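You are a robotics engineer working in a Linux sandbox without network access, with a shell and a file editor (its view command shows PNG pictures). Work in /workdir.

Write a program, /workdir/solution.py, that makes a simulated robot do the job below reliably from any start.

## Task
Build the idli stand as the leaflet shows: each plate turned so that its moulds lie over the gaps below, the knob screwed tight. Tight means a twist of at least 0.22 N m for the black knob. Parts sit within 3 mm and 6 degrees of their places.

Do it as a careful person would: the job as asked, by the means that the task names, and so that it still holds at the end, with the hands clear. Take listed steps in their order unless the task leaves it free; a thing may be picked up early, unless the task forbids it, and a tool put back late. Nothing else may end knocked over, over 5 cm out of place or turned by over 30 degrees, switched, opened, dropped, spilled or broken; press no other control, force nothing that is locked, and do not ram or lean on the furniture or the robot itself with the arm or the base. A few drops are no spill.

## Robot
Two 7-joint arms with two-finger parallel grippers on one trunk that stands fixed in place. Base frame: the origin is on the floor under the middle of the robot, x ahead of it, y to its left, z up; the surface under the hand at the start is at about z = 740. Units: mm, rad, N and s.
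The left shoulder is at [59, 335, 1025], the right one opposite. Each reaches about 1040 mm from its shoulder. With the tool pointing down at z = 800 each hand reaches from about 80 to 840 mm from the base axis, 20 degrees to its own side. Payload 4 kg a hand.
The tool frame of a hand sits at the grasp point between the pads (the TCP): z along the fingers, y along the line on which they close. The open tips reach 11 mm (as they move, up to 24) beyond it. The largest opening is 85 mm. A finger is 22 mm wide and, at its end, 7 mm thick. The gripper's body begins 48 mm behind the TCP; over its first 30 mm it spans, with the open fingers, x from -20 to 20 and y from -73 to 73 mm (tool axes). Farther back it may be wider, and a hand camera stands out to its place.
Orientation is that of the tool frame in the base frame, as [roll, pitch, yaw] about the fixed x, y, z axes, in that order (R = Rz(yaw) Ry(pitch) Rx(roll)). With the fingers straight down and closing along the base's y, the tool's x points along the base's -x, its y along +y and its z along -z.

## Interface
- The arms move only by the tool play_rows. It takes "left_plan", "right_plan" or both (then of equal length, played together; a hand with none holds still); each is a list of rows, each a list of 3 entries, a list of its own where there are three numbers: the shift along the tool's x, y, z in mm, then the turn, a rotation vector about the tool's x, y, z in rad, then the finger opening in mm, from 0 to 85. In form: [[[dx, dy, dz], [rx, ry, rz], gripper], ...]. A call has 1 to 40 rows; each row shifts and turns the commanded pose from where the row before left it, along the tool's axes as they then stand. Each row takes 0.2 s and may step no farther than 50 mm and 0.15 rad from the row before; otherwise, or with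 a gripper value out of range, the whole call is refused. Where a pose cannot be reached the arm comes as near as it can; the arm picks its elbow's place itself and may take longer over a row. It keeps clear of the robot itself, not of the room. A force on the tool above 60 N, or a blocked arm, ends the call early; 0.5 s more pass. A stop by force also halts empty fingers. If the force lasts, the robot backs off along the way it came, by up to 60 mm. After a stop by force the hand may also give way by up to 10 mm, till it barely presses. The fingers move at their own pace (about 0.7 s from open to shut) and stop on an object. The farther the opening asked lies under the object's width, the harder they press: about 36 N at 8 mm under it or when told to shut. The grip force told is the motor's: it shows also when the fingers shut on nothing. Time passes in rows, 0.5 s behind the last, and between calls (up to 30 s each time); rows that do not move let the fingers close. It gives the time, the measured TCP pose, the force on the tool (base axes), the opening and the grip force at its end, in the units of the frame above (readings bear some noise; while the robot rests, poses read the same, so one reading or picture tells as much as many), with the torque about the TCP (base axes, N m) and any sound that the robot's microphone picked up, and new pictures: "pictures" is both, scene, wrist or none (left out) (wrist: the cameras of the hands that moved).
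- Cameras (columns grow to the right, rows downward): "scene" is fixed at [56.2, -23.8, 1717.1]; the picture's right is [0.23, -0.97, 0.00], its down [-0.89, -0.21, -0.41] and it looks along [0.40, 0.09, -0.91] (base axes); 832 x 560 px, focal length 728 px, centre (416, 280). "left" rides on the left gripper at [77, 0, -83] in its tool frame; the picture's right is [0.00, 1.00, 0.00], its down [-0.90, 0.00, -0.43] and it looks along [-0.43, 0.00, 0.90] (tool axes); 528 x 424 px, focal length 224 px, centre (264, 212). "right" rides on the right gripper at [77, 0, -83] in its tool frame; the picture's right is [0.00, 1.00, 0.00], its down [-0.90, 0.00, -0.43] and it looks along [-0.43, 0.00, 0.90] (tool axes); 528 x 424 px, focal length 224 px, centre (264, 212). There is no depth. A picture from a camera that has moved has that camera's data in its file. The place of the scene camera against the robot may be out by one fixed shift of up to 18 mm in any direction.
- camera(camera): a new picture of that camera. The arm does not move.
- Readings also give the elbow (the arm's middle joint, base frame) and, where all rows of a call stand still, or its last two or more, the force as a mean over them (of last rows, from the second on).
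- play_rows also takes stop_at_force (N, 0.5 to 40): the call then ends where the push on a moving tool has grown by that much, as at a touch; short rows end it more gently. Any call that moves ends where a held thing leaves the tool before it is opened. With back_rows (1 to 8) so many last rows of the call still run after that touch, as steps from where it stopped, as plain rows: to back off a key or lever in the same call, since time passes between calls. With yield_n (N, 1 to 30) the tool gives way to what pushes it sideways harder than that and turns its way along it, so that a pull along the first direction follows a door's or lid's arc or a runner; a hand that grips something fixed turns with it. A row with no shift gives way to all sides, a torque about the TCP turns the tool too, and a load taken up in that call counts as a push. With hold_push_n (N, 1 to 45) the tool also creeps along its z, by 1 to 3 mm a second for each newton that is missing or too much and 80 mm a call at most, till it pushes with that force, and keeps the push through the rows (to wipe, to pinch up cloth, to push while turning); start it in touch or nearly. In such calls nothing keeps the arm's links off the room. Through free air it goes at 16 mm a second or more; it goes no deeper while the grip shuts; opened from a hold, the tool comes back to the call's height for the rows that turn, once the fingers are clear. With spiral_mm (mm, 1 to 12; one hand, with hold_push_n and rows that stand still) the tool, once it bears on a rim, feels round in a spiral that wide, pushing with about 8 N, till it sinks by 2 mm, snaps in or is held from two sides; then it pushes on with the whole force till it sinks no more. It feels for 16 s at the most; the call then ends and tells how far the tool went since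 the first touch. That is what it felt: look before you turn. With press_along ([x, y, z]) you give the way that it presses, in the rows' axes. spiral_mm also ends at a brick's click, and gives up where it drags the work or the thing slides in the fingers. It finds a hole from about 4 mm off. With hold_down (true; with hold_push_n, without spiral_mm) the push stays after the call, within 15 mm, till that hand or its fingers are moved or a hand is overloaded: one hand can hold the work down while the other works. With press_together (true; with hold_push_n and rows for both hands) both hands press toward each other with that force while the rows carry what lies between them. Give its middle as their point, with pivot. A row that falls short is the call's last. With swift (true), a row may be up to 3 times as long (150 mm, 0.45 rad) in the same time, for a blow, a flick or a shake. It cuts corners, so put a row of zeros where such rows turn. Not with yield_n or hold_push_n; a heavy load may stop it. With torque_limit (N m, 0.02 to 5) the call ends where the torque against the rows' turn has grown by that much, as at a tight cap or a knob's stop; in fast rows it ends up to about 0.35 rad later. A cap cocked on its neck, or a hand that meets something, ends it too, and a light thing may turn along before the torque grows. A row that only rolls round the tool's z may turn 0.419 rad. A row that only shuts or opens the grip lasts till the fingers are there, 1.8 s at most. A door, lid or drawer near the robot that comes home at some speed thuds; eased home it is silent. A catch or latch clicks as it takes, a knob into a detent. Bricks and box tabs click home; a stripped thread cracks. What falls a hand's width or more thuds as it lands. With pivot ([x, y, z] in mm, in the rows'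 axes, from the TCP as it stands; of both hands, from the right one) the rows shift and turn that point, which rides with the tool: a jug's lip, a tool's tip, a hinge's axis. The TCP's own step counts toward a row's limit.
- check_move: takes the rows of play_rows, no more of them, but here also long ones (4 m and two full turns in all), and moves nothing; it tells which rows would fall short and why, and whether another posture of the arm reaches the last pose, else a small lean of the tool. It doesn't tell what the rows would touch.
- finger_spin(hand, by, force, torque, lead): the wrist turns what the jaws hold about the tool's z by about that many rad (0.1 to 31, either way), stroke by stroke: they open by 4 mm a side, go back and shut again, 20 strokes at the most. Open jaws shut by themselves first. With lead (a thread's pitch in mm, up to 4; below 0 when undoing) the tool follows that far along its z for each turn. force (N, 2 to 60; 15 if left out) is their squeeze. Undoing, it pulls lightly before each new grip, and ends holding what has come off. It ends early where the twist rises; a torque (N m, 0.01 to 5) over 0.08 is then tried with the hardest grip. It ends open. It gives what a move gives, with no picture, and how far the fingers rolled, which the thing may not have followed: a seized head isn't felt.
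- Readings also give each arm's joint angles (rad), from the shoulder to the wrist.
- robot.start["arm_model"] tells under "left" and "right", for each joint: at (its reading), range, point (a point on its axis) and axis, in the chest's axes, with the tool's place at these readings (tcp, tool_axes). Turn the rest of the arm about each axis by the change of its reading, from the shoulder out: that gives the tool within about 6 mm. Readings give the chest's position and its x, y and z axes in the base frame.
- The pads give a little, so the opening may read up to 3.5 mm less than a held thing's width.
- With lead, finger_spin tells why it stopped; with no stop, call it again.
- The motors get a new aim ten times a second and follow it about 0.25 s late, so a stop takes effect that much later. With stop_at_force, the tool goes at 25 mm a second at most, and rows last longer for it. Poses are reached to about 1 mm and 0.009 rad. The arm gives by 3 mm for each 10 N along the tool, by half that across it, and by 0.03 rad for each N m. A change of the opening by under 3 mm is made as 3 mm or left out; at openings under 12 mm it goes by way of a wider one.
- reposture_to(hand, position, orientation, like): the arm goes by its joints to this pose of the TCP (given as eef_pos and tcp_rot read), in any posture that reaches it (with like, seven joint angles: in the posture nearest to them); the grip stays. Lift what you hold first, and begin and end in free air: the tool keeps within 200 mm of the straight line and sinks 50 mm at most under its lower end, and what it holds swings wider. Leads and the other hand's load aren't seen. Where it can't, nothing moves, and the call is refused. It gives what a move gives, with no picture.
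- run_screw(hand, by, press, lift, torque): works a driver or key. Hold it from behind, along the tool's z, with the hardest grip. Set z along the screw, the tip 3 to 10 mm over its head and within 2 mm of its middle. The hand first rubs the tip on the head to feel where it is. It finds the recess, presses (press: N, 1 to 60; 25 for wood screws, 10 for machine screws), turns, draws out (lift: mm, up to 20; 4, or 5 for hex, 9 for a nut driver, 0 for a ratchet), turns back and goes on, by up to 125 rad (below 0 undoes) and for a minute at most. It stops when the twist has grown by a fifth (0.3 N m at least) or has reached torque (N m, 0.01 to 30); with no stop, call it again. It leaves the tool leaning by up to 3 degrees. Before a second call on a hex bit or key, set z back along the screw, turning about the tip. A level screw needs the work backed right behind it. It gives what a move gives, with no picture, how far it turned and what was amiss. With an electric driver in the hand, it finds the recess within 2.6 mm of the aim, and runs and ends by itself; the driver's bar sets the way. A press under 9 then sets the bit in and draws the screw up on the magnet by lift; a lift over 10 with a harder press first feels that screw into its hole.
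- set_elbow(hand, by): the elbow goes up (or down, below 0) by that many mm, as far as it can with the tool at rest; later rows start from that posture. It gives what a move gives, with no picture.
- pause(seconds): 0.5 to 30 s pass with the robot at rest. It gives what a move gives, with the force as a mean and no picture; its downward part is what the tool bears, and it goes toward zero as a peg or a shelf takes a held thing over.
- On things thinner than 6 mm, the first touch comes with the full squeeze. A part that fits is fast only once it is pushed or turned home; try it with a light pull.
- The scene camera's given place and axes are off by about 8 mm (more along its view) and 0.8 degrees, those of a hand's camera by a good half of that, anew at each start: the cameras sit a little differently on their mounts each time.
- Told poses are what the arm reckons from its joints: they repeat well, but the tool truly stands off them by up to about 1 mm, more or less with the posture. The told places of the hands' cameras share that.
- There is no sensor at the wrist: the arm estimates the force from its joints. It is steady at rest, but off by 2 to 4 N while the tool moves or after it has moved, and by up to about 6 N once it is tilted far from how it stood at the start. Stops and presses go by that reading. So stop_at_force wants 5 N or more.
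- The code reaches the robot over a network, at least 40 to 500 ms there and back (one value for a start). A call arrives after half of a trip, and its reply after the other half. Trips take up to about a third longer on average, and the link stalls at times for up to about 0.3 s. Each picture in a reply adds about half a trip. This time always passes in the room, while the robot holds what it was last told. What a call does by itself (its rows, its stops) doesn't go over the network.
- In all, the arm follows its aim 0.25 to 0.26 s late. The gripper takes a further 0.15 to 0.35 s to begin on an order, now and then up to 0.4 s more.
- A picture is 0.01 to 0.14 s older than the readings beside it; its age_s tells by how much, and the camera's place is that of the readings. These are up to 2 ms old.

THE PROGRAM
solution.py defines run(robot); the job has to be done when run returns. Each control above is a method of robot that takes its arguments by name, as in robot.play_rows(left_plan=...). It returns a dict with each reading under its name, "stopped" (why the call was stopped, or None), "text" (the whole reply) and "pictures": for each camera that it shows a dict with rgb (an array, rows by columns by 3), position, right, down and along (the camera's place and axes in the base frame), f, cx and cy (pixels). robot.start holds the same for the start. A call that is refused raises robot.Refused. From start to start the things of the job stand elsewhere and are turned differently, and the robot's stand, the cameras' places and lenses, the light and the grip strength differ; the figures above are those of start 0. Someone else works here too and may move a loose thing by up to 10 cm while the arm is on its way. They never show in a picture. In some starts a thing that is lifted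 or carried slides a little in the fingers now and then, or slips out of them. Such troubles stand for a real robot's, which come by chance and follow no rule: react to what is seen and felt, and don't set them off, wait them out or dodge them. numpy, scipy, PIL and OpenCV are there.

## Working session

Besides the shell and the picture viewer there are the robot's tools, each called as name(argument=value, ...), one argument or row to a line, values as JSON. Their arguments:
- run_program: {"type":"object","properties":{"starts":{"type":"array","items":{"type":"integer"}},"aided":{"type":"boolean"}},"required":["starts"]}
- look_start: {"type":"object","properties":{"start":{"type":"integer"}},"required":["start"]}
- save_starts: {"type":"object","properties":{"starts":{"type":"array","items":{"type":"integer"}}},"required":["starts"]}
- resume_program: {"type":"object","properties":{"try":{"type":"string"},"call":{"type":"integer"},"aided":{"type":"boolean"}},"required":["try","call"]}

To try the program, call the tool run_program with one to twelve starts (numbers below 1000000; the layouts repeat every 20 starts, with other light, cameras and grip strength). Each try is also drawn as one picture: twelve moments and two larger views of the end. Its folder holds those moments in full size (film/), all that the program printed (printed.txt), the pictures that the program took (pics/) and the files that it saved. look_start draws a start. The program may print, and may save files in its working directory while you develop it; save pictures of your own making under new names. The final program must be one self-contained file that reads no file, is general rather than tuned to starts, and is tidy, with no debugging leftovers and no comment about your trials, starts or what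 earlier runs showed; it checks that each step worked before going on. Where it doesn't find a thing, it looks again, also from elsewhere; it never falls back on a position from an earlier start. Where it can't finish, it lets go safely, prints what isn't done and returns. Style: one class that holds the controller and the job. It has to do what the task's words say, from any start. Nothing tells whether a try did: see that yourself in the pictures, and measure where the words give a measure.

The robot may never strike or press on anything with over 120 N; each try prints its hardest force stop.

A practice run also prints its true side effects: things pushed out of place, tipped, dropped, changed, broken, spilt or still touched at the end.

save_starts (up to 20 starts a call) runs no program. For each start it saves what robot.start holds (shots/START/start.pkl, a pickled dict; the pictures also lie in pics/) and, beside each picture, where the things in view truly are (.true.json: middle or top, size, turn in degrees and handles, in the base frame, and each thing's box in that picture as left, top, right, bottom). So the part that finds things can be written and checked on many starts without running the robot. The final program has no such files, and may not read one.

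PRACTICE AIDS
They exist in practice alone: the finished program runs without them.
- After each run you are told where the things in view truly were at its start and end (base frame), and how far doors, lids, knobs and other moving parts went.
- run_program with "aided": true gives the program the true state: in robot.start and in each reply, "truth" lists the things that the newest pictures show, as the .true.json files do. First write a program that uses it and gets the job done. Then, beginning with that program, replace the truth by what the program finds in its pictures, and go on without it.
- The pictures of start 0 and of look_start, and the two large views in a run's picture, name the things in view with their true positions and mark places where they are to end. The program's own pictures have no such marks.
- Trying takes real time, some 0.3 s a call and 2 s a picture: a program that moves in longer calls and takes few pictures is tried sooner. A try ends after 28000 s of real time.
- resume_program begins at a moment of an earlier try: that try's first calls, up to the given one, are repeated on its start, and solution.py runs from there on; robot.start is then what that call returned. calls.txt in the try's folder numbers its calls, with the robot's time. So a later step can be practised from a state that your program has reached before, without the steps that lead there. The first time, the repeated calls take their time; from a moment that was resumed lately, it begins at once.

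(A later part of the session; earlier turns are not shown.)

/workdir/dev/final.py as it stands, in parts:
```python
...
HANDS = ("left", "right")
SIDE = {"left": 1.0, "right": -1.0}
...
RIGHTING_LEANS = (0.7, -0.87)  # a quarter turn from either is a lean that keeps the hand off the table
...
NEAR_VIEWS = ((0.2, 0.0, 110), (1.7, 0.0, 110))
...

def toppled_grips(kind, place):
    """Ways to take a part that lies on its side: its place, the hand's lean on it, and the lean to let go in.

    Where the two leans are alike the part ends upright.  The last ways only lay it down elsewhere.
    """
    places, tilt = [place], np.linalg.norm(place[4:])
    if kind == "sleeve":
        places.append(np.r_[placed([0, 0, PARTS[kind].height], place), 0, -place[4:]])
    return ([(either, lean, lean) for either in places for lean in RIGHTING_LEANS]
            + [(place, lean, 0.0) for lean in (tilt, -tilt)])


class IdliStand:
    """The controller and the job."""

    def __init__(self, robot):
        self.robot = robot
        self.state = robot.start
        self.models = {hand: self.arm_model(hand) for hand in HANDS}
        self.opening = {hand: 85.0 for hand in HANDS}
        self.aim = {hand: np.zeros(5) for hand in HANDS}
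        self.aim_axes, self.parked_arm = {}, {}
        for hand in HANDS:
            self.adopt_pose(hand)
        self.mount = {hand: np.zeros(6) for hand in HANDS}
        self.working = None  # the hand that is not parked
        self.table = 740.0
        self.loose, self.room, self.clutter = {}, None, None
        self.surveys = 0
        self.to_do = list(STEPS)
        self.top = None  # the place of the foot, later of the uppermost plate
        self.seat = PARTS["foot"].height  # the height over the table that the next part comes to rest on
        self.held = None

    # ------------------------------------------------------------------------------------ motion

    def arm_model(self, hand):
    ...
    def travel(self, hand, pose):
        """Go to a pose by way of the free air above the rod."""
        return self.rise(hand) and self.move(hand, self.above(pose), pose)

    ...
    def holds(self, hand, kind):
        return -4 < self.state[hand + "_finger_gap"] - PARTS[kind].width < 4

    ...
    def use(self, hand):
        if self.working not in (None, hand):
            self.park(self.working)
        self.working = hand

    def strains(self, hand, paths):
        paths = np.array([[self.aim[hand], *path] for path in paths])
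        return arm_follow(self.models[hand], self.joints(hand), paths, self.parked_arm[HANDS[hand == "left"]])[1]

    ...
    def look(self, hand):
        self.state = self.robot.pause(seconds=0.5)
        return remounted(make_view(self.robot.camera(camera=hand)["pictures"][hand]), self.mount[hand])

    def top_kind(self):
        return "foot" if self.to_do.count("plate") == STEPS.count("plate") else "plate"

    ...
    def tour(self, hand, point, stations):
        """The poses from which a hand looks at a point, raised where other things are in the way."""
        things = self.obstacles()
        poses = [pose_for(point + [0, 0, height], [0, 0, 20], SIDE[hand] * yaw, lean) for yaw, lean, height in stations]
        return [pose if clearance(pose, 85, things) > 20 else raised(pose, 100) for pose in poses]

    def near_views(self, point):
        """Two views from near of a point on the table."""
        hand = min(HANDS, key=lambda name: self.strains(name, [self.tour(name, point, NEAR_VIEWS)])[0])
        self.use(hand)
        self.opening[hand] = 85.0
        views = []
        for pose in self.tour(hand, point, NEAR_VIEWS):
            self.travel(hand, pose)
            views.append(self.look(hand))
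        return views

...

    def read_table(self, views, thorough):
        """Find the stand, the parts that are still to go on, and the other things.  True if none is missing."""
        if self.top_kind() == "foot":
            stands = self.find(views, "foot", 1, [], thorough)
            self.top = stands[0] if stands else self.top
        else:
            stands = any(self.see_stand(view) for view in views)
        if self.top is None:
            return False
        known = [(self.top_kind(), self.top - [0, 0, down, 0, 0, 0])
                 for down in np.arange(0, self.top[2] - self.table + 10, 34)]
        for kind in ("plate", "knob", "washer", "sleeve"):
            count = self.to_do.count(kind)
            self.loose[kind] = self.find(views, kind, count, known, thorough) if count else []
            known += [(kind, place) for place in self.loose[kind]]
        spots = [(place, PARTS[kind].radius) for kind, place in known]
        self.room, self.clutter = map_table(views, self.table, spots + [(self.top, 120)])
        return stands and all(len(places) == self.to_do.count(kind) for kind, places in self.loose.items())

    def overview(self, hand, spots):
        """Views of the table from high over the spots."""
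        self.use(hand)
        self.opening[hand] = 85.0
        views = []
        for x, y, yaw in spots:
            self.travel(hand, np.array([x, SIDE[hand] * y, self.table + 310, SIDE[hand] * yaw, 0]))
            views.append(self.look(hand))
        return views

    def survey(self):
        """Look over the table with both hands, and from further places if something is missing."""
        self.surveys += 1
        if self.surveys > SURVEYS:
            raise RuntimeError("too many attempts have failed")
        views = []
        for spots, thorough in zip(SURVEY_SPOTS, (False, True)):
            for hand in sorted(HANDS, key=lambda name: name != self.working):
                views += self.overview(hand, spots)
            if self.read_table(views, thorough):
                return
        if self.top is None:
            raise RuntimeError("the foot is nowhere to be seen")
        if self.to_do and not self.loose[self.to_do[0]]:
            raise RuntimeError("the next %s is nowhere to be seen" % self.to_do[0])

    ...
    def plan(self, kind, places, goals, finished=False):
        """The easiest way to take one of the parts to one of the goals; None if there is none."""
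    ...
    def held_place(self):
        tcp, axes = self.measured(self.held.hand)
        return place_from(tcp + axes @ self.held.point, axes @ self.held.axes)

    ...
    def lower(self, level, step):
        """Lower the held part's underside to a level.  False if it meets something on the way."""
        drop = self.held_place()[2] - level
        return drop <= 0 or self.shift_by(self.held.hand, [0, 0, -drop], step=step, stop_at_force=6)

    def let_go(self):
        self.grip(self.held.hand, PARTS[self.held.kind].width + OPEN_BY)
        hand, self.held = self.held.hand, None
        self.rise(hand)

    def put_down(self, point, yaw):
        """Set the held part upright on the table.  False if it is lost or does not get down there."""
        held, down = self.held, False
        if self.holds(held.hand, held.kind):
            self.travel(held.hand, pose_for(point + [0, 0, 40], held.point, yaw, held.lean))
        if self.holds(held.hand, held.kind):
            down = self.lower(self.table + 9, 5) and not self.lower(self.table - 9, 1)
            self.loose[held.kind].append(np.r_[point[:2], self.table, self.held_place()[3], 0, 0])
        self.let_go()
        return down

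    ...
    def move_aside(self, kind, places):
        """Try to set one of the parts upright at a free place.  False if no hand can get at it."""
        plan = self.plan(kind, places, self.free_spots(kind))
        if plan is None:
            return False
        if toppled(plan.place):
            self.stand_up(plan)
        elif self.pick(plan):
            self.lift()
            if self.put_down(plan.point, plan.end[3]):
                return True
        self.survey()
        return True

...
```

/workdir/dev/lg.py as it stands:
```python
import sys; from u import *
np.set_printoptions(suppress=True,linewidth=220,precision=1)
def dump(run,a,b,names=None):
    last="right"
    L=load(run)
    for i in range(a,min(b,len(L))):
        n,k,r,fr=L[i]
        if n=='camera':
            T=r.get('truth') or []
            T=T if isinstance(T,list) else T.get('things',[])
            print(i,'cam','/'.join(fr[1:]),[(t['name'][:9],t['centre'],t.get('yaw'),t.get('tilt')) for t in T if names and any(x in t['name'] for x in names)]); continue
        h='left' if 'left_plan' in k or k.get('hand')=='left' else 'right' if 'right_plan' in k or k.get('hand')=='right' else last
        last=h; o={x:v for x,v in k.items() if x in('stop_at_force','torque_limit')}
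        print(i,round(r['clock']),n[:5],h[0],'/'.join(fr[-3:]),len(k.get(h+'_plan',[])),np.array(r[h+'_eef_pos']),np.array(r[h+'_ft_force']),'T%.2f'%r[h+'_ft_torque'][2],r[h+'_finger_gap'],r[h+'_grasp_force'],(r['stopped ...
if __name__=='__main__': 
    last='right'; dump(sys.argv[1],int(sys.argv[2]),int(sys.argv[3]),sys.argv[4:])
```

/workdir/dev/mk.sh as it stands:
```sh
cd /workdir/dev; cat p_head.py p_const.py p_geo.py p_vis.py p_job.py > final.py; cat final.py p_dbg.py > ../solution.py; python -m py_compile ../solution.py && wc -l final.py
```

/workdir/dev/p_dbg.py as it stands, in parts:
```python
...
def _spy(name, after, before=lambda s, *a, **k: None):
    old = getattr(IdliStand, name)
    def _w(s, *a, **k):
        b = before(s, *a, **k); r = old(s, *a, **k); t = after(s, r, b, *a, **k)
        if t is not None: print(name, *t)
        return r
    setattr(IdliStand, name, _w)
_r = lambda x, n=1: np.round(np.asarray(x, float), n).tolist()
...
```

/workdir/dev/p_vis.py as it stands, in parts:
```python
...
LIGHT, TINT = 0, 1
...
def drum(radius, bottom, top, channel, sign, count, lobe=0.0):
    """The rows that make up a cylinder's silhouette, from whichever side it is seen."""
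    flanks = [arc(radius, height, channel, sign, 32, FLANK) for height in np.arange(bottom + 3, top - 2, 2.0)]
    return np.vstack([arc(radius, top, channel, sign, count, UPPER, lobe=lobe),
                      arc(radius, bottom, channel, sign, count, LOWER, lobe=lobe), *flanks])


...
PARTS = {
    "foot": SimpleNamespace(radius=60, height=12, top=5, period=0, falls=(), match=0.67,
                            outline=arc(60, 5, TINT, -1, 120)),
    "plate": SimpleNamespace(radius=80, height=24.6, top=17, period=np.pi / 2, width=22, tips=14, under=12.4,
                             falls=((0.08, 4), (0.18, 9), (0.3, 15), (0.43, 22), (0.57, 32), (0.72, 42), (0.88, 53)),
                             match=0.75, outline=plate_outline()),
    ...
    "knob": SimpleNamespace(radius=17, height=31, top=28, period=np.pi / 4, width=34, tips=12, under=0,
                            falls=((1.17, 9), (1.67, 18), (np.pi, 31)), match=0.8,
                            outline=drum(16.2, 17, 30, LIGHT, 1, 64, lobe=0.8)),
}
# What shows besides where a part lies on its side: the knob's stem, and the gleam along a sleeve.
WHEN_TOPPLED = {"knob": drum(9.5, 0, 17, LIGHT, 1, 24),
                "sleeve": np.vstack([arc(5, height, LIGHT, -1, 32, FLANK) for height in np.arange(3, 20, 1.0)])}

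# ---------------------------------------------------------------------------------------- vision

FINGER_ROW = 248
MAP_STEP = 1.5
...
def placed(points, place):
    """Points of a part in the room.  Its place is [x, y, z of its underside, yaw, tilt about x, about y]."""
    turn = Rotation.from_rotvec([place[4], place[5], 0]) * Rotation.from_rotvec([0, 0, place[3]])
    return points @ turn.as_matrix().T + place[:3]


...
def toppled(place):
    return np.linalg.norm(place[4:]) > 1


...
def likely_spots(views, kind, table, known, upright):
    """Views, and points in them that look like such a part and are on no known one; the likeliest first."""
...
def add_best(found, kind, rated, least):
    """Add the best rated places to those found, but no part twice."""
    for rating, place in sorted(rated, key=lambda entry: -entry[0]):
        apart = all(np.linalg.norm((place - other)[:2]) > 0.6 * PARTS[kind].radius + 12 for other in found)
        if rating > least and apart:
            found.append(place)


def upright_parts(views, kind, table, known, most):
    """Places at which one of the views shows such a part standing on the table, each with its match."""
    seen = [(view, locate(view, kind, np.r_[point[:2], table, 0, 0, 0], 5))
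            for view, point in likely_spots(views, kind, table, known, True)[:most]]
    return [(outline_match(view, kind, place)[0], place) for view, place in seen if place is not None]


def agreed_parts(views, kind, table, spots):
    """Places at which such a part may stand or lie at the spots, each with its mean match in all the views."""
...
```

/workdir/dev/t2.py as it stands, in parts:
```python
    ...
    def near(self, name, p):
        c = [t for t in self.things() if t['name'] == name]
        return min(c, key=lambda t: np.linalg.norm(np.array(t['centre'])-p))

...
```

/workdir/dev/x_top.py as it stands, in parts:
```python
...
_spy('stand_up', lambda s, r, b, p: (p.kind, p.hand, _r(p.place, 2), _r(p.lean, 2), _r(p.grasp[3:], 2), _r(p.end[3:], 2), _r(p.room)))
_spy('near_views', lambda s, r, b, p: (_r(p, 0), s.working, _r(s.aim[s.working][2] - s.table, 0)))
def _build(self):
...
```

View /workdir/dev/o.png

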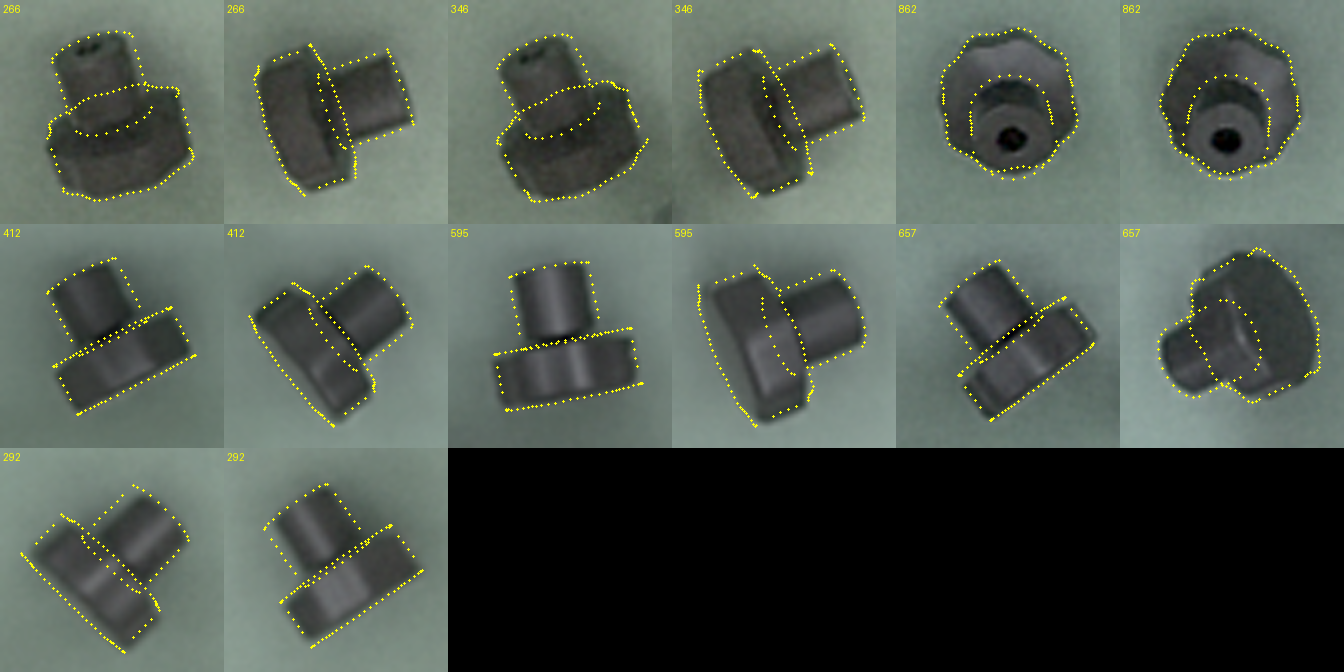

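```bash
cd /workdir/dev; python - <<'E'
def sub(f,a,b):
    s=open(f).read(); assert s.count(a)==1,(f,a,s.count(a)); open(f,'w').write(s.replace(a,b))
sub('p_vis.py','"knob": drum(9.5, 0, 17, LIGHT, 1, 24),','"knob": drum(9, 0, 17, LIGHT, 1, 24)[24:],')
sub('p_vis.py','''# What shows besides where a part lies on its side: the knob's stem, and the gleam along a sleeve.''','''# What shows besides where a part has toppled: the knob's stem below the head, and the gleam along a sleeve.''')
sub('p_vis.py','falls=((1.17, 9), (1.67, 18), (np.pi, 31)), match=0.8,','falls=((1.17, 8), (1.6, 16), (np.pi, 31)), match=0.8,')
s=open('p_job.py').read()
a=s.index('    def near_views('); b=s.index('    def read_table(')
s=s[:a]+'''    def look_near(self, kind, point, known):
        """Look from near at a point of the table.  Gives the places that such a part may have there, rated."""
        tours = {hand: self.tour(hand, np.r_[point[:2], self.table], NEAR_VIEWS) for hand in HANDS}
        hand = min(HANDS, key=lambda name: self.strains(name, [tours[name]])[0])
        views = self.views_from(hand, tours[hand])
        spots = [(view, spot) for view, spot in likely_spots(views, kind, self.table, known, False)
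                 if np.linalg.norm(spot - point) < 35]
        return agreed_parts(views, kind, self.table, spots[:4])

    def find(self, views, kind, count, known, thorough):
        """The places of up to so many parts of a kind on the table, apart from the known kinds and places.

        A thorough search also finds parts that have fallen over; the small ones it looks at from near.
        """
        found = [place for other, place in known if other == kind]
        first, tried = len(found), []
        if not (kind == "knob" and self.knob_fell):
            add_best(found, kind, upright_parts(views, kind, self.table, known, 30), PARTS[kind].match)
        if thorough and len(found) < first + count:
            known = known + [(kind, place) for place in found[first:]]
            spots = likely_spots(views, kind, self.table, known, False)
            if kind not in NEAR_MATCH:
                add_best(found, kind, agreed_parts(views, kind, self.table, spots[:12]), 0.33)
            for _, point in spots if kind in NEAR_MATCH else []:
                if len(found) < count and len(tried) < 5 and all(np.linalg.norm(point - old) > 30 for old in tried):
                    tried.append(point)
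                    add_best(found, kind, self.look_near(kind, point, known), NEAR_MATCH[kind])
        return found[first:first + count]

'''+s[b:]
a=s.index('    def overview('); b=s.index('    def survey(')
s=s[:a]+'''    def overview(self, hand, spots):
        """Views of the table from high over the spots."""
        return self.views_from(hand, [np.array([x, SIDE[hand] * y, self.table + 310, SIDE[hand] * yaw, 0])
                                      for x, y, yaw in spots])

'''+s[b:]
open('p_job.py','w').write(s)
sub('p_job.py','''    def top_kind(self):''','''    def views_from(self, hand, poses):
        self.use(hand)
        self.opening[hand] = 85.0
        views = []
        for pose in poses:
            self.travel(hand, pose)
            views.append(self.look(hand))
        return views

    def top_kind(self):''')
sub('p_job.py','''        self.held = None

''','''        self.held = None
        self.knob_fell = False  # then it may lie upside down, and from afar look upright all the same

''')
sub('p_job.py','''        if self.holds(held.hand, held.kind):
            down = self.lower(self.table + 9, 5) and not self.lower(self.table - 9, 1)
            self.loose[held.kind].append(np.r_[point[:2], self.table, self.held_place()[3], 0, 0])
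''','''        if self.holds(held.hand, held.kind):
            down = self.lower(self.table + 9, 5) and not self.lower(self.table - 9, 1)
            self.loose[held.kind].append(np.r_[point[:2], self.table, self.held_place()[3], 0, 0])
        if held.kind == "knob":
            self.knob_fell = not down
''')
sub('p_job.py','if toppled(plan.place):','if toppled(plan.listed):')
s=open('p_job.py').read()
a=s.index('def toppled_grips('); b=s.index('class IdliStand')
s=s[:a]+'''def toppled_grips(kind, place):
    """Ways to take a part that has toppled: a place for it, the hand's lean on that, and the lean to let go in.

    Where the two leans are alike the part ends upright; else it is laid on its side where it is easier to take.
    """
    tilt, places = np.linalg.norm(place[4:]), [place]
    if tilt > 2.5:
        # Upside down, the knob has its head where an upright one would that is sunk into the table.
        sunk = np.r_[place[:2], place[2] - PARTS[kind].height - PARTS[kind].tips + 2, 0, 0, 0]
        return [(sunk, lean, end_lean) for lean, end_lean in (RIGHTING_LEANS, RIGHTING_LEANS[::-1])]
    if kind == "sleeve":
        places.append(np.r_[placed([0, 0, PARTS[kind].height], place), 0, -place[4:]])
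    return ([(either, lean, lean) for either in places for lean in RIGHTING_LEANS]
            + [(place, lean, 0.0) for lean in (tilt, -tilt)])


'''+s[b:]
open('p_job.py','w').write(s)
sub('p_vis.py','''
# ---------------------------------------------------------------------------------------- vision
''','''NEAR_MATCH = {"sleeve": 0.47, "washer": 0.5, "knob": 0.57}  # the match for a small part, however it lies, from near

# ---------------------------------------------------------------------------------------- vision
''')
s=open('x_top.py').read()
s=s.replace("""_spy('near_views', lambda s, r, b, p: (_r(p, 0), s.working, _r(s.aim[s.working][2] - s.table, 0)))""","""_spy('look_near', lambda s, r, b, k, p, kn: (k, _r(p, 0), s.working, _r(s.aim[s.working][2] - s.table, 0), [(_r(a, 2), _r(np.linalg.norm(q[4:]), 1)) for a, q in sorted(r, key=lambda e: -e[0])[:2]]))""")
s=s.replace("        self.let_go()\n","        self.let_go(); self.knob_fell |= kind == 'knob'\n")
open('x_top.py','w').write(s)
E
sh mk.sh; sed -n '/^PARTS/,/^FINGER_ROW/p' final.py; cat final.py p_dbg.py x_top.py > ../solution.py
```

```text
1264 final.py
PARTS = {
    "foot": SimpleNamespace(radius=60, height=12, top=5, period=0, falls=(), match=0.67,
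                            outline=arc(60, 5, TINT, -1, 120)),
    "plate": SimpleNamespace(radius=80, height=24.6, top=17, period=np.pi / 2, width=22, tips=14, under=12.4,
                             falls=((0.08, 4), (0.18, 9), (0.3, 15), (0.43, 22), (0.57, 32), (0.72, 42), (0.88, 53)),
                             match=0.75, outline=plate_outline()),
    "sleeve": SimpleNamespace(radius=9, height=22, top=22, period=0, width=18, tips=4, under=0,
                              falls=((np.pi / 2, 9),), match=0.7,
                              outline=np.vstack([arc(4.7, 22, LIGHT, 1, 48), drum(9, 0, 22, LIGHT, 0, 32),
                                                 drum(9, 0, 22, TINT, -1, 32)])),
    "washer": SimpleNamespace(radius=13, height=5, top=4, period=0, width=26, tips=-1.5, under=0, falls=(), match=0.7,
                              outline=np.vstack([arc(5.2, 5, TINT, 1, 24), drum(13, 0, 5, TINT, -1, 48)])),
    "knob": SimpleNamespace(radius=17, height=31, top=28, period=np.pi / 4, width=34, tips=12, under=0,
                            falls=((1.17, 8), (1.6, 16), (np.pi, 31)), match=0.8,
                            outline=drum(16.2, 17, 30, LIGHT, 1, 64, lobe=0.8)),
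}
# What shows besides where a part has toppled: the knob's stem below the head, and the gleam along a sleeve.
WHEN_TOPPLED = {"knob": drum(9, 0, 17, LIGHT, 1, 24)[24:],
                "sleeve": np.vstack([arc(5, height, LIGHT, -1, 32, FLANK) for height in np.arange(3, 20, 1.0)])}
NEAR_MATCH = {"sleeve": 0.47, "washer": 0.5, "knob": 0.57}  # the match for a small part, however it lies, from near

# ---------------------------------------------------------------------------------------- vision

FINGER_ROW = 248
```

run_program(
  starts=[0,2,7,8,9,14],
  aided=true,
)

```text
start 0: the program ran to its end; ended at 846 s after 476 calls; force stops 0; side effects: none; picture: runs/029_start0/film.png
truly, at the start (base frame, mm): idli stand foot middle [509.0, -12.0, 823.0], turned -93.0 degrees; spacer sleeve middle [341.0, -10.0, 751.0], turned 113.0 degrees; idli plate middle [333.0, 221.0, 752.0], turned 105.0 degrees; spacer sleeve middle [354.0, 79.0, 751.0], turned 94.0 degrees; idli plate middle [316.0, -232.0, 752.0], turned -91.0 degrees; spacer sleeve middle [410.0, 94.0, 751.0], turned -153.0 degrees; idli plate middle [550.0, 231.0, 752.0], turned 74.0 degrees; spacer sleeve middle [243.0, 7.0, 751.0], turned -111.0 degrees; idli plate middle [532.0, -213.0, 752.0], turned 132.0 degrees; red washer middle [386.0, 7.0, 742.0], turned -23.0 degrees; black knob middle [362.0, -89.0, 755.0], turned 169.0 degrees; chilli chutney middle [480.0, -431.0, 757.0], turned -65.0 degrees; samosa middle [400.0, -430.0, 757.0], turned 21.0 degrees; leaflet middle [787.0, 8.0, 873.0], turned -96.0 degrees; steel tray middle [395.0, -470.0, 745.0], turned 90.0 degrees; samosa middle [315.0, -431.0, 757.0], turned 7.0 degrees
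truly, at the end (base frame, mm): 
473 The idli stand is built and its knob is tight, at about 0.00 N m.

start 2: the program ran to its end; ended at 1457 s after 755 calls; force stops 0; side effects: none; picture: runs/029_start2/film.png
truly, at the start (base frame, mm): idli stand foot middle [508.0, -45.0, 823.0], turned 90.0 degrees; spacer sleeve middle [312.0, -34.0, 751.0], turned -82.0 degrees; idli plate middle [383.0, 199.0, 752.0], turned -166.0 degrees; spacer sleeve middle [404.0, -117.0, 751.0], turned -31.0 degrees; idli plate middle [370.0, -251.0, 752.0], turned 93.0 degrees; spacer sleeve middle [514.0, 62.0, 751.0], turned 71.0 degrees; idli plate middle [598.0, 236.0, 752.0], turned 90.0 degrees; spacer sleeve middle [275.0, -81.0, 751.0], turned 160.0 degrees; idli plate middle [588.0, -276.0, 752.0], turned 122.0 degrees; red washer middle [455.0, 69.0, 742.0], turned 121.0 degrees; black knob middle [570.0, 78.0, 755.0], turned 143.0 degrees; chilli chutney middle [530.0, -481.0, 757.0], turned -65.0 degrees; samosa middle [450.0, -480.0, 757.0], turned 21.0 degrees; samosa middle [365.0, -481.0, 757.0], turned 7.0 degrees; steel tray middle [445.0, -520.0, 745.0], turned 90.0 degrees; mint chutney middle [530.0, -559.0, 757.0], turned -90.0 degrees
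truly, at the end (base frame, mm): idli stand foot middle [509.0, -45.0, 823.0], turned 90.0 degrees; spacer sleeve middle [310.0, -27.0, 748.0], turned 37.0 degrees; idli plate middle [509.0, -46.0, 774.0], turned 147.0 degrees; spacer sleeve middle [404.0, -117.0, 751.0], turned -31.0 degrees; idli plate middle [370.0, -251.0, 752.0], turned 93.0 degrees; idli plate middle [598.0, 236.0, 752.0], turned 90.0 degrees; spacer sleeve middle [291.0, -74.0, 748.0], turned 137.0 degrees; idli plate middle [588.0, -276.0, 752.0], turned 122.0 degrees; red washer middle [455.0, 69.0, 742.0], turned 121.0 degrees; black knob middle [338.0, 123.0, 755.0], turned 167.0 degrees; fennel cup middle [340.0, 440.0, 761.0], turned 170.0 degrees; samosa middle [365.0, -481.0, 757.0], turned 7.0 degrees; turmeric cup middle [348.0, 532.0, 761.0], turned 130.0 degrees; samosa middle [355.0, -560.0, 757.0], turned -180.0 degrees; samosa middle [450.0, -480.0, 757.0], turned 21.0 degrees; samosa middle [441.0, -560.0, 757.0], turned -166.0 degrees
752 The idli stand is built and its knob is tight, at about 0.00 N m.

start 7: the program ran to its end; ended at 1101 s after 631 calls; force stops 0; side effects: none; picture: runs/029_start7/film.png
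truly, at the start (base frame, mm): idli stand foot middle [455.0, 15.0, 823.0], turned 86.0 degrees; spacer sleeve middle [586.0, 70.0, 751.0], turned 68.0 degrees; idli plate middle [359.0, 259.0, 752.0], turned 97.0 degrees; spacer sleeve middle [353.0, -3.0, 751.0], turned -156.0 degrees; idli plate middle [353.0, -219.0, 752.0], turned 161.0 degrees; spacer sleeve middle [223.0, -81.0, 751.0], turned 95.0 degrees; idli plate middle [555.0, 205.0, 752.0], turned 2.0 degrees; spacer sleeve middle [325.0, 107.0, 751.0], turned -30.0 degrees; idli plate middle [530.0, -205.0, 752.0], turned 128.0 degrees; red washer middle [610.0, -46.0, 742.0], turned 103.0 degrees; black knob middle [292.0, -24.0, 755.0], turned -58.0 degrees; chilli chutney middle [480.0, -431.0, 757.0], turned -65.0 degrees; samosa middle [400.0, -430.0, 757.0], turned 21.0 degrees; steel tray middle [395.0, -470.0, 745.0], turned 90.0 degrees; samosa middle [316.0, -430.0, 757.0], turned 7.0 degrees; mint chutney middle [480.0, -509.0, 757.0], turned -90.0 degrees
truly, at the end (base frame, mm): idli stand foot middle [474.0, 1.0, 823.0], turned 82.0 degrees; spacer sleeve middle [297.0, -108.0, 751.0], turned -161.0 degrees; idli plate middle [359.0, 259.0, 752.0], turned 97.0 degrees; idli plate middle [353.0, -219.0, 752.0], turned 161.0 degrees; spacer sleeve middle [223.0, -81.0, 751.0], turned 95.0 degrees; idli plate middle [474.0, 0.0, 774.0], turned -33.0 degrees; spacer sleeve middle [309.0, 75.0, 751.0], turned -2.0 degrees; idli plate middle [530.0, -205.0, 752.0], turned 128.0 degrees; red washer middle [293.0, -1.0, 742.0], turned 107.0 degrees; black knob middle [279.0, 136.0, 755.0], turned -99.0 degrees; samosa middle [391.0, -510.0, 757.0], turned -166.0 degrees; fennel cup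 middle [290.0, 490.0, 761.0], turned 170.0 degrees; samosa middle [400.0, -430.0, 757.0], turned 21.0 degrees; samosa middle [306.0, -510.0, 757.0], turned -180.0 degrees; samosa middle [316.0, -430.0, 757.0], turned 7.0 degrees; steel tray middle [395.0, -470.0, 745.0], turned 90.0 degrees
629 The idli stand is built and its knob is tight, at about 0.00 N m.

start 8: the program ran to its end; ended at 863 s after 511 calls; force stops 0; side effects: none; picture: runs/029_start8/film.png
truly, at the start (base frame, mm): idli stand foot middle [583.0, 14.0, 823.0], turned 87.0 degrees; spacer sleeve middle [397.0, -60.0, 751.0], turned 85.0 degrees; idli plate middle [438.0, 208.0, 752.0], turned 106.0 degrees; spacer sleeve middle [399.0, -20.0, 751.0], turned 60.0 degrees; idli plate middle [407.0, -256.0, 752.0], turned 6.0 degrees; spacer sleeve middle [439.0, -104.0, 751.0], turned -112.0 degrees; idli plate middle [646.0, 223.0, 752.0], turned 83.0 degrees; spacer sleeve middle [684.0, 21.0, 751.0], turned 3.0 degrees; idli plate middle [634.0, -259.0, 752.0], turned -22.0 degrees; red washer middle [612.0, -84.0, 742.0], turned -179.0 degrees; black knob middle [466.0, -45.0, 755.0], turned 156.0 degrees; samosa middle [500.0, -430.0, 757.0], turned 21.0 degrees; samosa middle [416.0, -430.0, 757.0], turned 7.0 degrees; chilli chutney middle [580.0, -431.0, 757.0], turned -65.0 degrees; steel tray middle [495.0, -470.0, 745.0], turned 90.0 degrees; samosa middle [491.0, -510.0, 757.0], turned -166.0 degrees
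truly, at the end (base frame, mm): idli stand foot middle [583.0, 14.0, 823.0], turned 87.0 degrees; spacer sleeve middle [397.0, -60.0, 751.0], turned 85.0 degrees; idli plate middle [583.0, 15.0, 774.0], turned 57.0 degrees; spacer sleeve middle [399.0, -20.0, 751.0], turned 60.0 degrees; idli plate middle [407.0, -256.0, 752.0], turned 6.0 degrees; idli plate middle [646.0, 223.0, 752.0], turned 83.0 degrees; spacer sleeve middle [437.0, -106.0, 751.0], turned -26.0 degrees; idli plate middle [634.0, -259.0, 752.0], turned -22.0 degrees; red washer middle [544.0, -114.0, 742.0], turned -179.0 degrees; black knob middle [400.0, 48.0, 755.0], turned 96.0 degrees; fennel cup middle [390.0, 490.0, 761.0], turned 170.0 degrees; samosa middle [406.0, -510.0, 757.0], turned -180.0 degrees; samosa middle [416.0, -430.0, 757.0], turned 7.0 degrees; samosa middle [491.0, -510.0, 757.0], turned -166.0 degrees; samosa middle [500.0, -430.0, 757.0], turned 21.0 degrees; steel tray middle [495.0, -470.0, 745.0], turned 90.0 degrees
509 The idli stand is built and its knob is tight, at about 0.00 N m.

start 9: the program ran to its end; ended at 1042 s after 626 calls; force stops 0; side effects: none; picture: runs/029_start9/film.png
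truly, at the start (base frame, mm): idli stand foot middle [473.0, 28.0, 823.0], turned 89.0 degrees; spacer sleeve middle [289.0, 60.0, 751.0], turned 6.0 degrees; idli plate middle [340.0, 194.0, 752.0], turned 176.0 degrees; spacer sleeve middle [271.0, 8.0, 751.0], turned 118.0 degrees; idli plate middle [351.0, -238.0, 752.0], turned 146.0 degrees; spacer sleeve middle [596.0, 4.0, 751.0], turned 116.0 degrees; idli plate middle [554.0, 226.0, 752.0], turned 69.0 degrees; spacer sleeve middle [263.0, -73.0, 751.0], turned 115.0 degrees; idli plate middle [545.0, -206.0, 752.0], turned 130.0 degrees; red washer middle [341.0, 59.0, 742.0], turned 61.0 degrees; black knob middle [360.0, -71.0, 755.0], turned 77.0 degrees; chilli chutney middle [480.0, -431.0, 757.0], turned -65.0 degrees; samosa middle [400.0, -430.0, 757.0], turned 21.0 degrees; spice tin lid middle [465.0, 490.0, 756.0], turned 90.0 degrees; leaflet middle [797.0, 9.0, 873.0], turned -84.0 degrees; steel tray middle [395.0, -470.0, 745.0], turned 90.0 degrees
truly, at the end (base frame, mm): idli stand foot middle [473.0, 28.0, 823.0], turned 89.0 degrees; spacer sleeve middle [289.0, 60.0, 751.0], turned 6.0 degrees; idli plate middle [340.0, 194.0, 752.0], turned 176.0 degrees; spacer sleeve middle [271.0, 8.0, 751.0], turned 118.0 degrees; idli plate middle [351.0, -238.0, 752.0], turned 146.0 degrees; idli plate middle [473.0, 27.0, 774.0], turned 12.0 degrees; spacer sleeve middle [295.0, -121.0, 751.0], turned -45.0 degrees; idli plate middle [545.0, -207.0, 752.0], turned 130.0 degrees; red washer middle [341.0, 59.0, 742.0], turned 61.0 degrees; black knob middle [626.0, -76.0, 755.0], turned 7.0 degrees; fennel cup middle [290.0, 490.0, 761.0], turned 170.0 degrees; samosa middle [391.0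, -510.0, 757.0], turned -166.0 degrees; samosa middle [306.0, -510.0, 757.0], turned -180.0 degrees; samosa middle [400.0, -430.0, 757.0], turned 21.0 degrees; samosa middle [316.0, -430.0, 757.0], turned 7.0 degrees; steel tray middle [395.0, -470.0, 745.0], turned 90.0 degrees
624 The idli stand is built and its knob is tight, at about 0.00 N m.

start 14: the program ran to its end; ended at 970 s after 476 calls; force stops 0; side effects: none; picture: runs/029_start14/film.png
truly, at the start (base frame, mm): idli stand foot middle [503.0, 100.0, 823.0], turned 79.0 degrees; spacer sleeve middle [635.0, 175.0, 751.0], turned 149.0 degrees; idli plate middle [346.0, 324.0, 752.0], turned -179.0 degrees; spacer sleeve middle [298.0, 152.0, 751.0], turned 57.0 degrees; idli plate middle [393.0, -142.0, 752.0], turned 157.0 degrees; spacer sleeve middle [366.0, 184.0, 751.0], turned -113.0 degrees; idli plate middle [537.0, 287.0, 752.0], turned -179.0 degrees; spacer sleeve middle [497.0, -2.0, 751.0], turned -139.0 degrees; idli plate middle [586.0, -178.0, 752.0], turned 126.0 degrees; red washer middle [307.0, -2.0, 742.0], turned -123.0 degrees; black knob middle [660.0, 59.0, 755.0], turned -47.0 degrees; spice tin lid middle [515.0, 540.0, 756.0], turned 90.0 degrees; chilli chutney middle [530.0, -381.0, 757.0], turned -65.0 degrees; fennel cup middle [340.0, 540.0, 761.0], turned 170.0 degrees; samosa middle [450.0, -380.0, 757.0], turned 21.0 degrees; leaflet middle [823.0, 1.0, 873.0], turned -94.0 degrees
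truly, at the end (base frame, mm): idli stand foot middle [504.0, 100.0, 823.0], turned 79.0 degrees; spacer sleeve middle [354.0, -31.0, 751.0], turned -180.0 degrees; idli plate middle [346.0, 324.0, 752.0], turned -179.0 degrees; spacer sleeve middle [298.0, 152.0, 751.0], turned 57.0 degrees; idli plate middle [393.0, -142.0, 752.0], turned 157.0 degrees; spacer sleeve middle [611.0, -44.0, 751.0], turned 13.0 degrees; idli plate middle [505.0, 100.0, 774.0], turned 124.0 degrees; idli plate middle [586.0, -178.0, 752.0], turned 126.0 degrees; red washer middle [307.0, -2.0, 742.0], turned -123.0 degrees; black knob middle [406.0, 33.0, 755.0], turned 168.0 degrees; samosa middle [356.0, -460.0, 757.0], turned -180.0 degrees; fennel cup middle [340.0, 540.0, 761.0], turned 170.0 degrees; samosa middle [441.0, -460.0, 757.0], turned -166.0 degrees; samosa middle [366.0, -380.0, 757.0], turned 7.0 degrees; samosa middle [450.0, -380.0, 757.0], turned 21.0 degrees; steel tray middle [445.0, -420.0, 745.0], turned 90.0 degrees
473 The idli stand is built and its knob is tight, at about 0.00 N m.
```

```bash
cd /workdir/dev; for s in 0 2 7 8 9 14 ; do echo == $s; grep "X \|stand_up\|look_near\|put_down False" ../runs/029_start$s/notes.txt | sed "s/'plate': \[\[[^}]*'knob'/'knob'/; s/\.0\b//g; s/, False//g" | cut -c1-150 | head -60; done
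```

```text
== 0
105 X fall sleeve [353, 79]
151 look_near sleeve [379, 75, 763] left 130 [(0.63, 1.6), (0.63, 1.6)]
164 stand_up sleeve right [387.23, 72.45, 749.8, 0, -0.13, -1.58] -0.87 [-0.12, 0.71] [-1.2, -0.87] 15.2
178 X after {'sleeve': [[245, 8], [308, 46], [342, -10], [410, 95]], 'knob': [[362, -88]]}
193 X fall knob [359, -89]
238 look_near knob [356, -63, 769] right 130 [(0.73, 1.2), (0.73, 1.2)]
250 stand_up knob right [350.29, -85.95, 748.8, -0.37, -0.89, 0.76] -0.87 [-2.23, 0.3] [-0.6, -0.87] 16.1
264 X after {'sleeve': [[410, 95], [246, 8], [343, -9], [312, 47]], 'knob': [[280, -59]]}
339 X fall sleeve [309, 47]
384 look_near sleeve [328, 40, 763] left 130 [(0.6, 1.6), (0.58, 1.6)]
397 stand_up sleeve left [323.74, 29.4, 749.8, 0, -1.24, 0.98] 0.7 [0.94, -0.88] [1.2, 0.7] 18.6
411 X after {'sleeve': [[343, -10], [245, 8], [354, 91]], 'knob': [[280, -59]]}
428 X fall knob [276, -60]
473 look_near knob [344, -15, 769] left 130 [(0.73, 1.6), (0.73, 1.6)]
473 X after {'sleeve': [[244, 8], [353, 91], [343, -9]], 'knob': [[329, -23, True]]}
== 2
109 X fall sleeve [275, -80]
152 look_near sleeve [290, -68, 763] left 130 [(0.58, 1.7), (0.58, 1.6)]
152 X after {'sleeve': [[514, 63], [312, -33], [404, -117], [283, -81, True]], 'knob': [[570, 77]]}
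168 X fall knob [570, 80]
211 look_near knob [610, 120, 769] left 130 [(0.66, 3.1), (0.66, 3.1)]
219 look_near sleeve [290, -66, 763] left 130 [(0.58, 1.6), (0.57, 1.6)]
229 put_down False [340, 30, 741]
229 stand_up knob left [615.85, 128.76, 730.8, 0, 0, 0] 0.7 [1.57, 0.7] [1.2, -0.87] 16.2
272 look_near knob [348, 52, 769] right 130 [(0.77, 1.6), (0.77, 1.6)]
280 look_near sleeve [290, -68, 763] right 130 [(0.64, 1.6), (0.64, 1.6)]
293 stand_up knob left [353.59, 64.64, 756.8, 0.3, 1.48, -0.61] -0.87 [1.14, 0.73] [1.2, -0.87] 4.5
334 look_near sleeve [290, -66, 763] left 130 [(0.63, 1.6), (0.62, 1.6)]
334 X after {'sleeve': [[514, 62], [312, -33], [404, -117], [283, -82, True]], 'knob': [[504, 139]]}
408 X fall sleeve [311, -32]
451 look_near sleeve [290, -68, 763] left 130 [(0.63, 1.6), (0.61, 1.6)]
458 put_down False [430, 135, 741]
458 stand_up sleeve left [283.41, -80.65, 749.8, 0, -1.18, 1.14] 1.65 [0.82, -0] [0.6, 0] 8.3
499 look_near sleeve [290, -68, 763] left 130 [(0.62, 1.6), (0.62, 1.6)]
499 X after {'sleeve': [[404, -117], [283, -81, True], [298, -66, True]], 'knob': [[504, 139]]}
516 X fall knob [504, 138]
559 look_near knob [498, 189, 769] left 130 [(0.66, 3.1), (0.66, 3.1)]
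567 look_near sleeve [310, -21, 763] left 130 [(0.6, 1.6), (0.6, 1.6)]
577 put_down False [355, 60, 741]
577 stand_up knob left [497.39, 202.93, 730.8, 0, 0, 0] 0.7 [0.79, 0.7] [0.6, -0.87] 4.1
618 look_near knob [512, 434, 769] left 130 [(0.5, 3.3), (0.46, 1.2)]
626 look_near knob [374, 70, 769] left 130 [(0.74, 1.6), (0.73, 1.6)]
634 look_near sleeve [290, -68, 763] left 130 [(0.63, 1.7), (0.61, 1.6)]
645 put_down False [490, 135, 741]
645 stand_up knob left [383.55, 83.51, 756.8, 0.24, 0.94, -1.31] -1.61 [0.58, 0] [0.6, 0] 30
688 look_near knob [476, 126, 769] right 130 [(0.71, 1.6), (0.71, 1.6)]
696 look_near sleeve [290, -68, 763] right 130 [(0.65, 1.6), (0.63, 1.6)]
711 stand_up knob left [487.74, 133.36, 756.8, -0.12, 0.92, -1.32] -0.87 [0.57, 0.74] [1.2, -0.87] 8.6
752 look_near sleeve [290, -68, 763] left 130 [(0.59, 1.6), (0.59, 1.6)]
752 X after {'sleeve': [[404, -117], [283, -81, True], [298, -65, True]], 'knob': [[338, 124]]}
== 7
106 X fall sleeve [332, 119]
151 look_near sleeve [398, 54, 763] left 130 [(0.57, 1.6), (0.57, 1.6)]
166 stand_up sleeve right [400.73, 42.78, 749.49, 0, -1.09, -1.17] -0.87 [-0.71, 0.73] [-1.2, -0.87] 26
180 X after {'sleeve': [[311, 74], [225, -80], [588, 69], [354, -4]], 'knob': [[293, -26]]}
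196 X fall knob [293, -26]
239 look_near knob [472, 484, 769] left 130 [(0.52, 3.3), (0.52, 3.1)]
248 look_near knob [336, -578, 769] right 230 []
255 look_near knob [608, -42, 769] right 130 [(0.32, 1.6), (0.32, 1.6)]
263 look_near knob [322, -24, 769] right 130 [(0.78, 1.6), (0.77, 1.6)]
273 put_down False [280, 135, 741]
273 stand_up knob right [308.02, -18.3, 757.19, 0.1, -0.04, 1.6] 1.6 [0.06, -0] [-0, 0] 10.7
314 look_near knob [298, 126, 769] right 130 [(0.79, 1.6), (0.78, 1.6)]
327 stand_up knob left [280.43, 136.72, 757.19, 0.05, 0.12, 1.6] -0.87 [3.03, 0.73] [1.2, -0.87] 8.4
341 X after {'sleeve': [[312, 75], [226, -80], [355, -3], [588, 69]], 'knob': [[313, -72]]}
456 X fall sleeve [266, -123]
472 X after {'sleeve': [[304, -98], [311, 74], [226, -80]], 'knob': [[315, -70]]}
488 X fall knob [315, -70]
533 look_near knob [346, -14, 769] left 130 [(0.72, 3.1), (0.72, 3.1)]
543 put_down False [550, 165, 741]
543 stand_up knob left [348.65, -8.31, 731.19, 0, 0, 0] 0.7 [0.79, 0.7] [1.8, -0.87] 9.8
585 look_near knob [336, -578, 769] right 230 []
594 look_near knob [464, 480, 769] left 130 [(0.55, 3.2), (0.51, 3.1)]
602 look_near knob [553, 189, 769] left 130 [(0.74, 1.6), (0.73, 1.6)]
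615 stand_up knob right [545.88, 200.84, 757.19, -0.16, 1.57, 0.33] 0.7 [-1.33, -0.9] [-0, 0.7] 15.4
629 X after {'sleeve': [[300, -107], [311, 74], [227, -80]], 'knob': [[280, 135]]}
== 8
105 X fall sleeve [682, 21]
142 X after {'sleeve': [[440, -103], [677, 20], [396, -60], [398, -20]], 'knob': [[466, -45]]}
161 X fall knob [466, -48]
206 look_near knob [487, -34, 769] right 130 [(0.73, 1.2), (0.72, 1.2)]
219 stand_up knob left [476.42, -54.3, 749.12, 0.24, -0.71, 0.93] 1.17 [0.61, 0] [0.6, 0] 30
262 look_near knob [410, 50, 769] right 130 [(0.74, 1.2), (0.74, 1.2)]
276 stand_up knob left [402.23, 42.64, 749.12, 0.09, -0.71, 0.96] 0.7 [0.6, -0.49] [0.6, 0.7] 21.7
290 X after {'sleeve': [[441, -104], [399, -60], [401, -20], [676, 21]], 'knob': [[326, 59]]}
404 X fall sleeve [446, -108]
421 X after {'sleeve': [[439, -105], [399, -59], [401, -20]], 'knob': [[329, 59]]}
438 X fall knob [328, 59]
483 look_near knob [342, 86, 769] left 130 [(0.74, 1.2), (0.73, 1.2)]
495 stand_up knob left [331.96, 84.73, 749.12, -0.43, -0.18, 1.17] 0.7 [0.2, -0.48] [0.6, 0.7] 30
509 X after {'sleeve': [[438, -105], [399, -60], [401, -20]], 'knob': [[400, 47]]}
== 9
107 X fall sleeve [264, -73]
150 look_near sleeve [272, -69, 763] left 130 [(0.62, 1.6), (0.61, 1.6)]
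165 stand_up sleeve right [259.33, -75.19, 750.12, 0, -0.03, 1.58] 0.7 [-0.02, -0.88] [-1.2, 0.7] 10.3
179 X after {'sleeve': [[290, 60], [272, 7], [610, -92], [596, 3]], 'knob': [[360, -71]]}
195 X fall knob [360, -71]
240 look_near knob [658, -598, 769] right 130 []
250 look_near knob [466, 480, 769] left 130 [(0.47, 1.2), (0.47, 1.2)]
258 look_near knob [358, -36, 769] left 130 [(0.69, 1.2), (0.69, 1.2)]
269 stand_up knob left [348.61, -57.57, 749.24, -0.16, -0.77, 0.91] 1.19 [0.66, 0] [0.6, 0] 30
312 look_near knob [658, -600, 769] right 130 []
322 look_near knob [463, 480, 769] left 130 [(0.53, 3.3), (0.49, 3.2)]
330 look_near knob [296, -72, 769] left 130 [(0.7, 1.2), (0.7, 1.2)]
341 stand_up knob left [280.14, -90.69, 749.24, -0.21, -0.69, 0.95] 0.7 [0.58, -0.47] [1.2, 0.7] 28.4
355 X after {'sleeve': [[290, 60], [272, 7], [611, -91], [596, 3]], 'knob': [[430, 300]]}
472 X fall sleeve [611, -92]
515 look_near sleeve [634, -110, 763] right 130 [(0.55, 1.6), (0.53, 1.6)]
526 stand_up sleeve right [646.49, -110, 750.22, 0, 1.08, -1.14] 0.7 [-2.38, -0.87] [-1.2, 0.7] 5.3
540 X after {'sleeve': [[296, -122], [290, 59], [272, 7]], 'knob': [[430, 300]]}
555 X fall knob [431, 301]
598 look_near knob [432, 298, 769] left 130 [(0.71, 1.2), (0.71, 1.2)]
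610 stand_up knob left [426.87, 294.04, 749.24, -0.22, -0.95, 0.68] 0.7 [0.91, -0.47] [0.6, 0.7] 14.3
624 X after {'sleeve': [[296, -122], [290, 60], [272, 7]], 'knob': [[626, -76]]}
== 14
107 X fall sleeve [365, 184]
152 look_near sleeve [370, 180, 763] left 130 [(0.58, 1.6), (0.58, 1.6)]
163 stand_up sleeve left [358.36, 171.24, 750.13, 0, -0.56, 1.53] 0.7 [0.39, -0.93] [0.6, 0.7] 6.2
177 X after {'sleeve': [[299, 152], [498, -3], [612, -45], [636, 174]], 'knob': [[660, 60]]}
194 X fall knob [659, 57]
240 look_near knob [637, 33, 769] left 130 [(0.62, 1.6), (0.61, 1.6)]
251 stand_up knob left [650.33, 46.79, 757.13, 0.85, 1.21, -1.08] -0.87 [0.8, 0.75] [0.6, -0.87] 18.4
265 X after {'sleeve': [[299, 152], [497, -2], [611, -44], [635, 176]], 'knob': [[327, 78]]}
345 X fall sleeve [635, 178]
388 look_near sleeve [656, 255, 763] left 130 [(0.58, 1.6), (0.58, 1.6)]
399 stand_up sleeve left [664.27, 264.02, 748.58, 0, 1.64, -0.12] -0.87 [1.46, 0.77] [1.2, -0.87] 11.9
413 X after {'sleeve': [[299, 152], [354, -31], [612, -44]], 'knob': [[327, 78]]}
428 X fall knob [327, 77]
473 look_near knob [410, 40, 769] left 130 [(0.67, 3.1), (0.67, 3.1)]
473 X after {'sleeve': [[298, 152], [611, -44], [354, -31]], 'knob': [[406, 34, True]]}
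```

```bash
cd /workdir/dev; python lg.py 029_start2 448 462 sleeve | cut -c1-300; python lg.py 029_start2 496 499 sleeve | cut -c1-300;  grep -n "^473\|^4[67]" ../runs/029_start14/notes.txt ../runs/029_start0/notes.txt | cut -c1-330
```

```text
448 836 play_ l rise/shift_by/move 5 [290.  -68.3 974.6] [1.  0.8 1.5] T-0.06 84.9 0.0 
449 840 play_ l views_from/travel/move 16 [290.1 -68.9 872.1] [0.1 0.7 2.1] T0.03 84.9 0.2 
450 841 pause l look_near/views_from/look 0 [289.8 -68.7 872. ] [-0.1  1.2  2. ] T0.01 84.9 0.1 
451 cam survey/read_table/find/look_near/views_from/look [('spacer sl', [310.0, -27.0, 748.0], 37.0, 90), ('spacer sl', [404.0, -117.0, 751.0], -31.0, 0), ('spacer sl', [509.0, -46.0, 763.0], 73.0, 0), ('spacer sl', [291.0, -74.0, 748.0], 136.0, 90)]
452 845 play_ l rise/shift_by/move 5 [290.2 -68.2 974.5] [-0.4  0.6  3. ] T-0.11 34.1 0.0 
453 848 play_ l stand_up/travel/move 12 [293.1 -71.1 819.4] [-0.9  1.   1.4] T-0.03 34.1 0.1 
454 851 play_ l move_aside/stand_up/move 8 [293.1 -70.7 783. ] [0.4 0.2 1.8] T0.17 34.1 0.0 
455 852 play_ l bring/shift_by/move 3 [294.1 -69.1 778.1] [-2.1  2.1  2. ] T0.11 34.1 0.0 
456 854 play_ l move_aside/stand_up/grip 1 [294.6 -71.3 780.5] [-0.1  1.   6. ] T0.00 0.0 15.9 
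457 856 play_ l put_down/let_go/grip 1 [294.7 -71.4 780.5] [-0.6  1.3  2. ] T-0.02 34.1 0.1 
458 858 play_ l rise/shift_by/move 8 [294.5 -68.7 973.5] [0.  1.9 1.2] T-0.09 34.1 0.0 
459 860 play_ l views_from/travel/move 8 [ 370.2  169.9 1049.6] [0.3 1.5 1.5] T-0.08 85.2 0.0 
460 862 pause l overview/views_from/look 0 [ 370.3  169.7 1049.5] [0.5 1.6 1.5] T-0.09 85.2 0.1 
461 cam tidy/move_aside/survey/overview/views_from/look [('spacer sl', [310.0, -27.0, 748.0], 37.0, 90), ('spacer sl', [404.0, -117.0, 751.0], -31.0, 0), ('spacer sl', [509.0, -46.0, 763.0], 73.0, 0), ('spacer sl', [291.0, -74.0, 748.0], 137.0, 90)]
496 932 play_ l rise/shift_by/move 5 [291.2 -67.2 972.1] [-0.2  2.4  1.3] T0.13 85.2 0.0 
497 936 play_ l views_from/travel/move 16 [290.9 -67.2 869.4] [0.5 0.4 0.9] T-0.04 85.2 0.1 
498 938 pause l look_near/views_from/look 0 [290.9 -67.  869.3] [0.4 0.6 1. ] T-0.04 85.2 0.0 
../runs/029_start14/notes.txt:44:473 look_near knob [410.0, 40.0, 769.0] left 130.0 [(0.67, 3.1), (0.67, 3.1)]
../runs/029_start14/notes.txt:45:473 read_table True True [506.0, 100.0] {'plate': [[347.0, 324.0], [393.0, -142.0], [586.0, -178.0]], 'knob': [[406.0, 34.0, 772.0, 3.14]], 'washer': [[307.0, -1.0]], 'sleeve': [[298.0, 152.0], [611.0, -44.0], [354.0, -31.0]]}
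../runs/029_start14/notes.txt:46:473 X after {'sleeve': [[298.0, 152.0, False], [611.0, -44.0, False], [354.0, -31.0, False]], 'knob': [[406.0, 34.0, True]]}
../runs/029_start14/notes.txt:47:473 The idli stand is built and its knob is tight, at about 0.00 N m.
../runs/029_start0/notes.txt:44:473 look_near knob [344.0, -15.0, 769.0] left 130.0 [(0.73, 1.6), (0.73, 1.6)]
../runs/029_start0/notes.txt:45:473 read_table True True [509.0, -14.0] {'plate': [[315.0, -230.0], [332.0, 221.0], [550.0, 231.0]], 'knob': [[329.0, -23.0, 757.0, 1.6]], 'washer': [[388.0, 8.0]], 'sleeve': [[244.0, 8.0], [353.0, 91.0], [343.0, -9.0]]}
../runs/029_start0/notes.txt:46:473 X after {'sleeve': [[244.0, 8.0, False], [353.0, 91.0, False], [343.0, -9.0, False]], 'knob': [[329.0, -23.0, True]]}
../runs/029_start0/notes.txt:47:473 The idli stand is built and its knob is tight, at about 0.00 N m.
```

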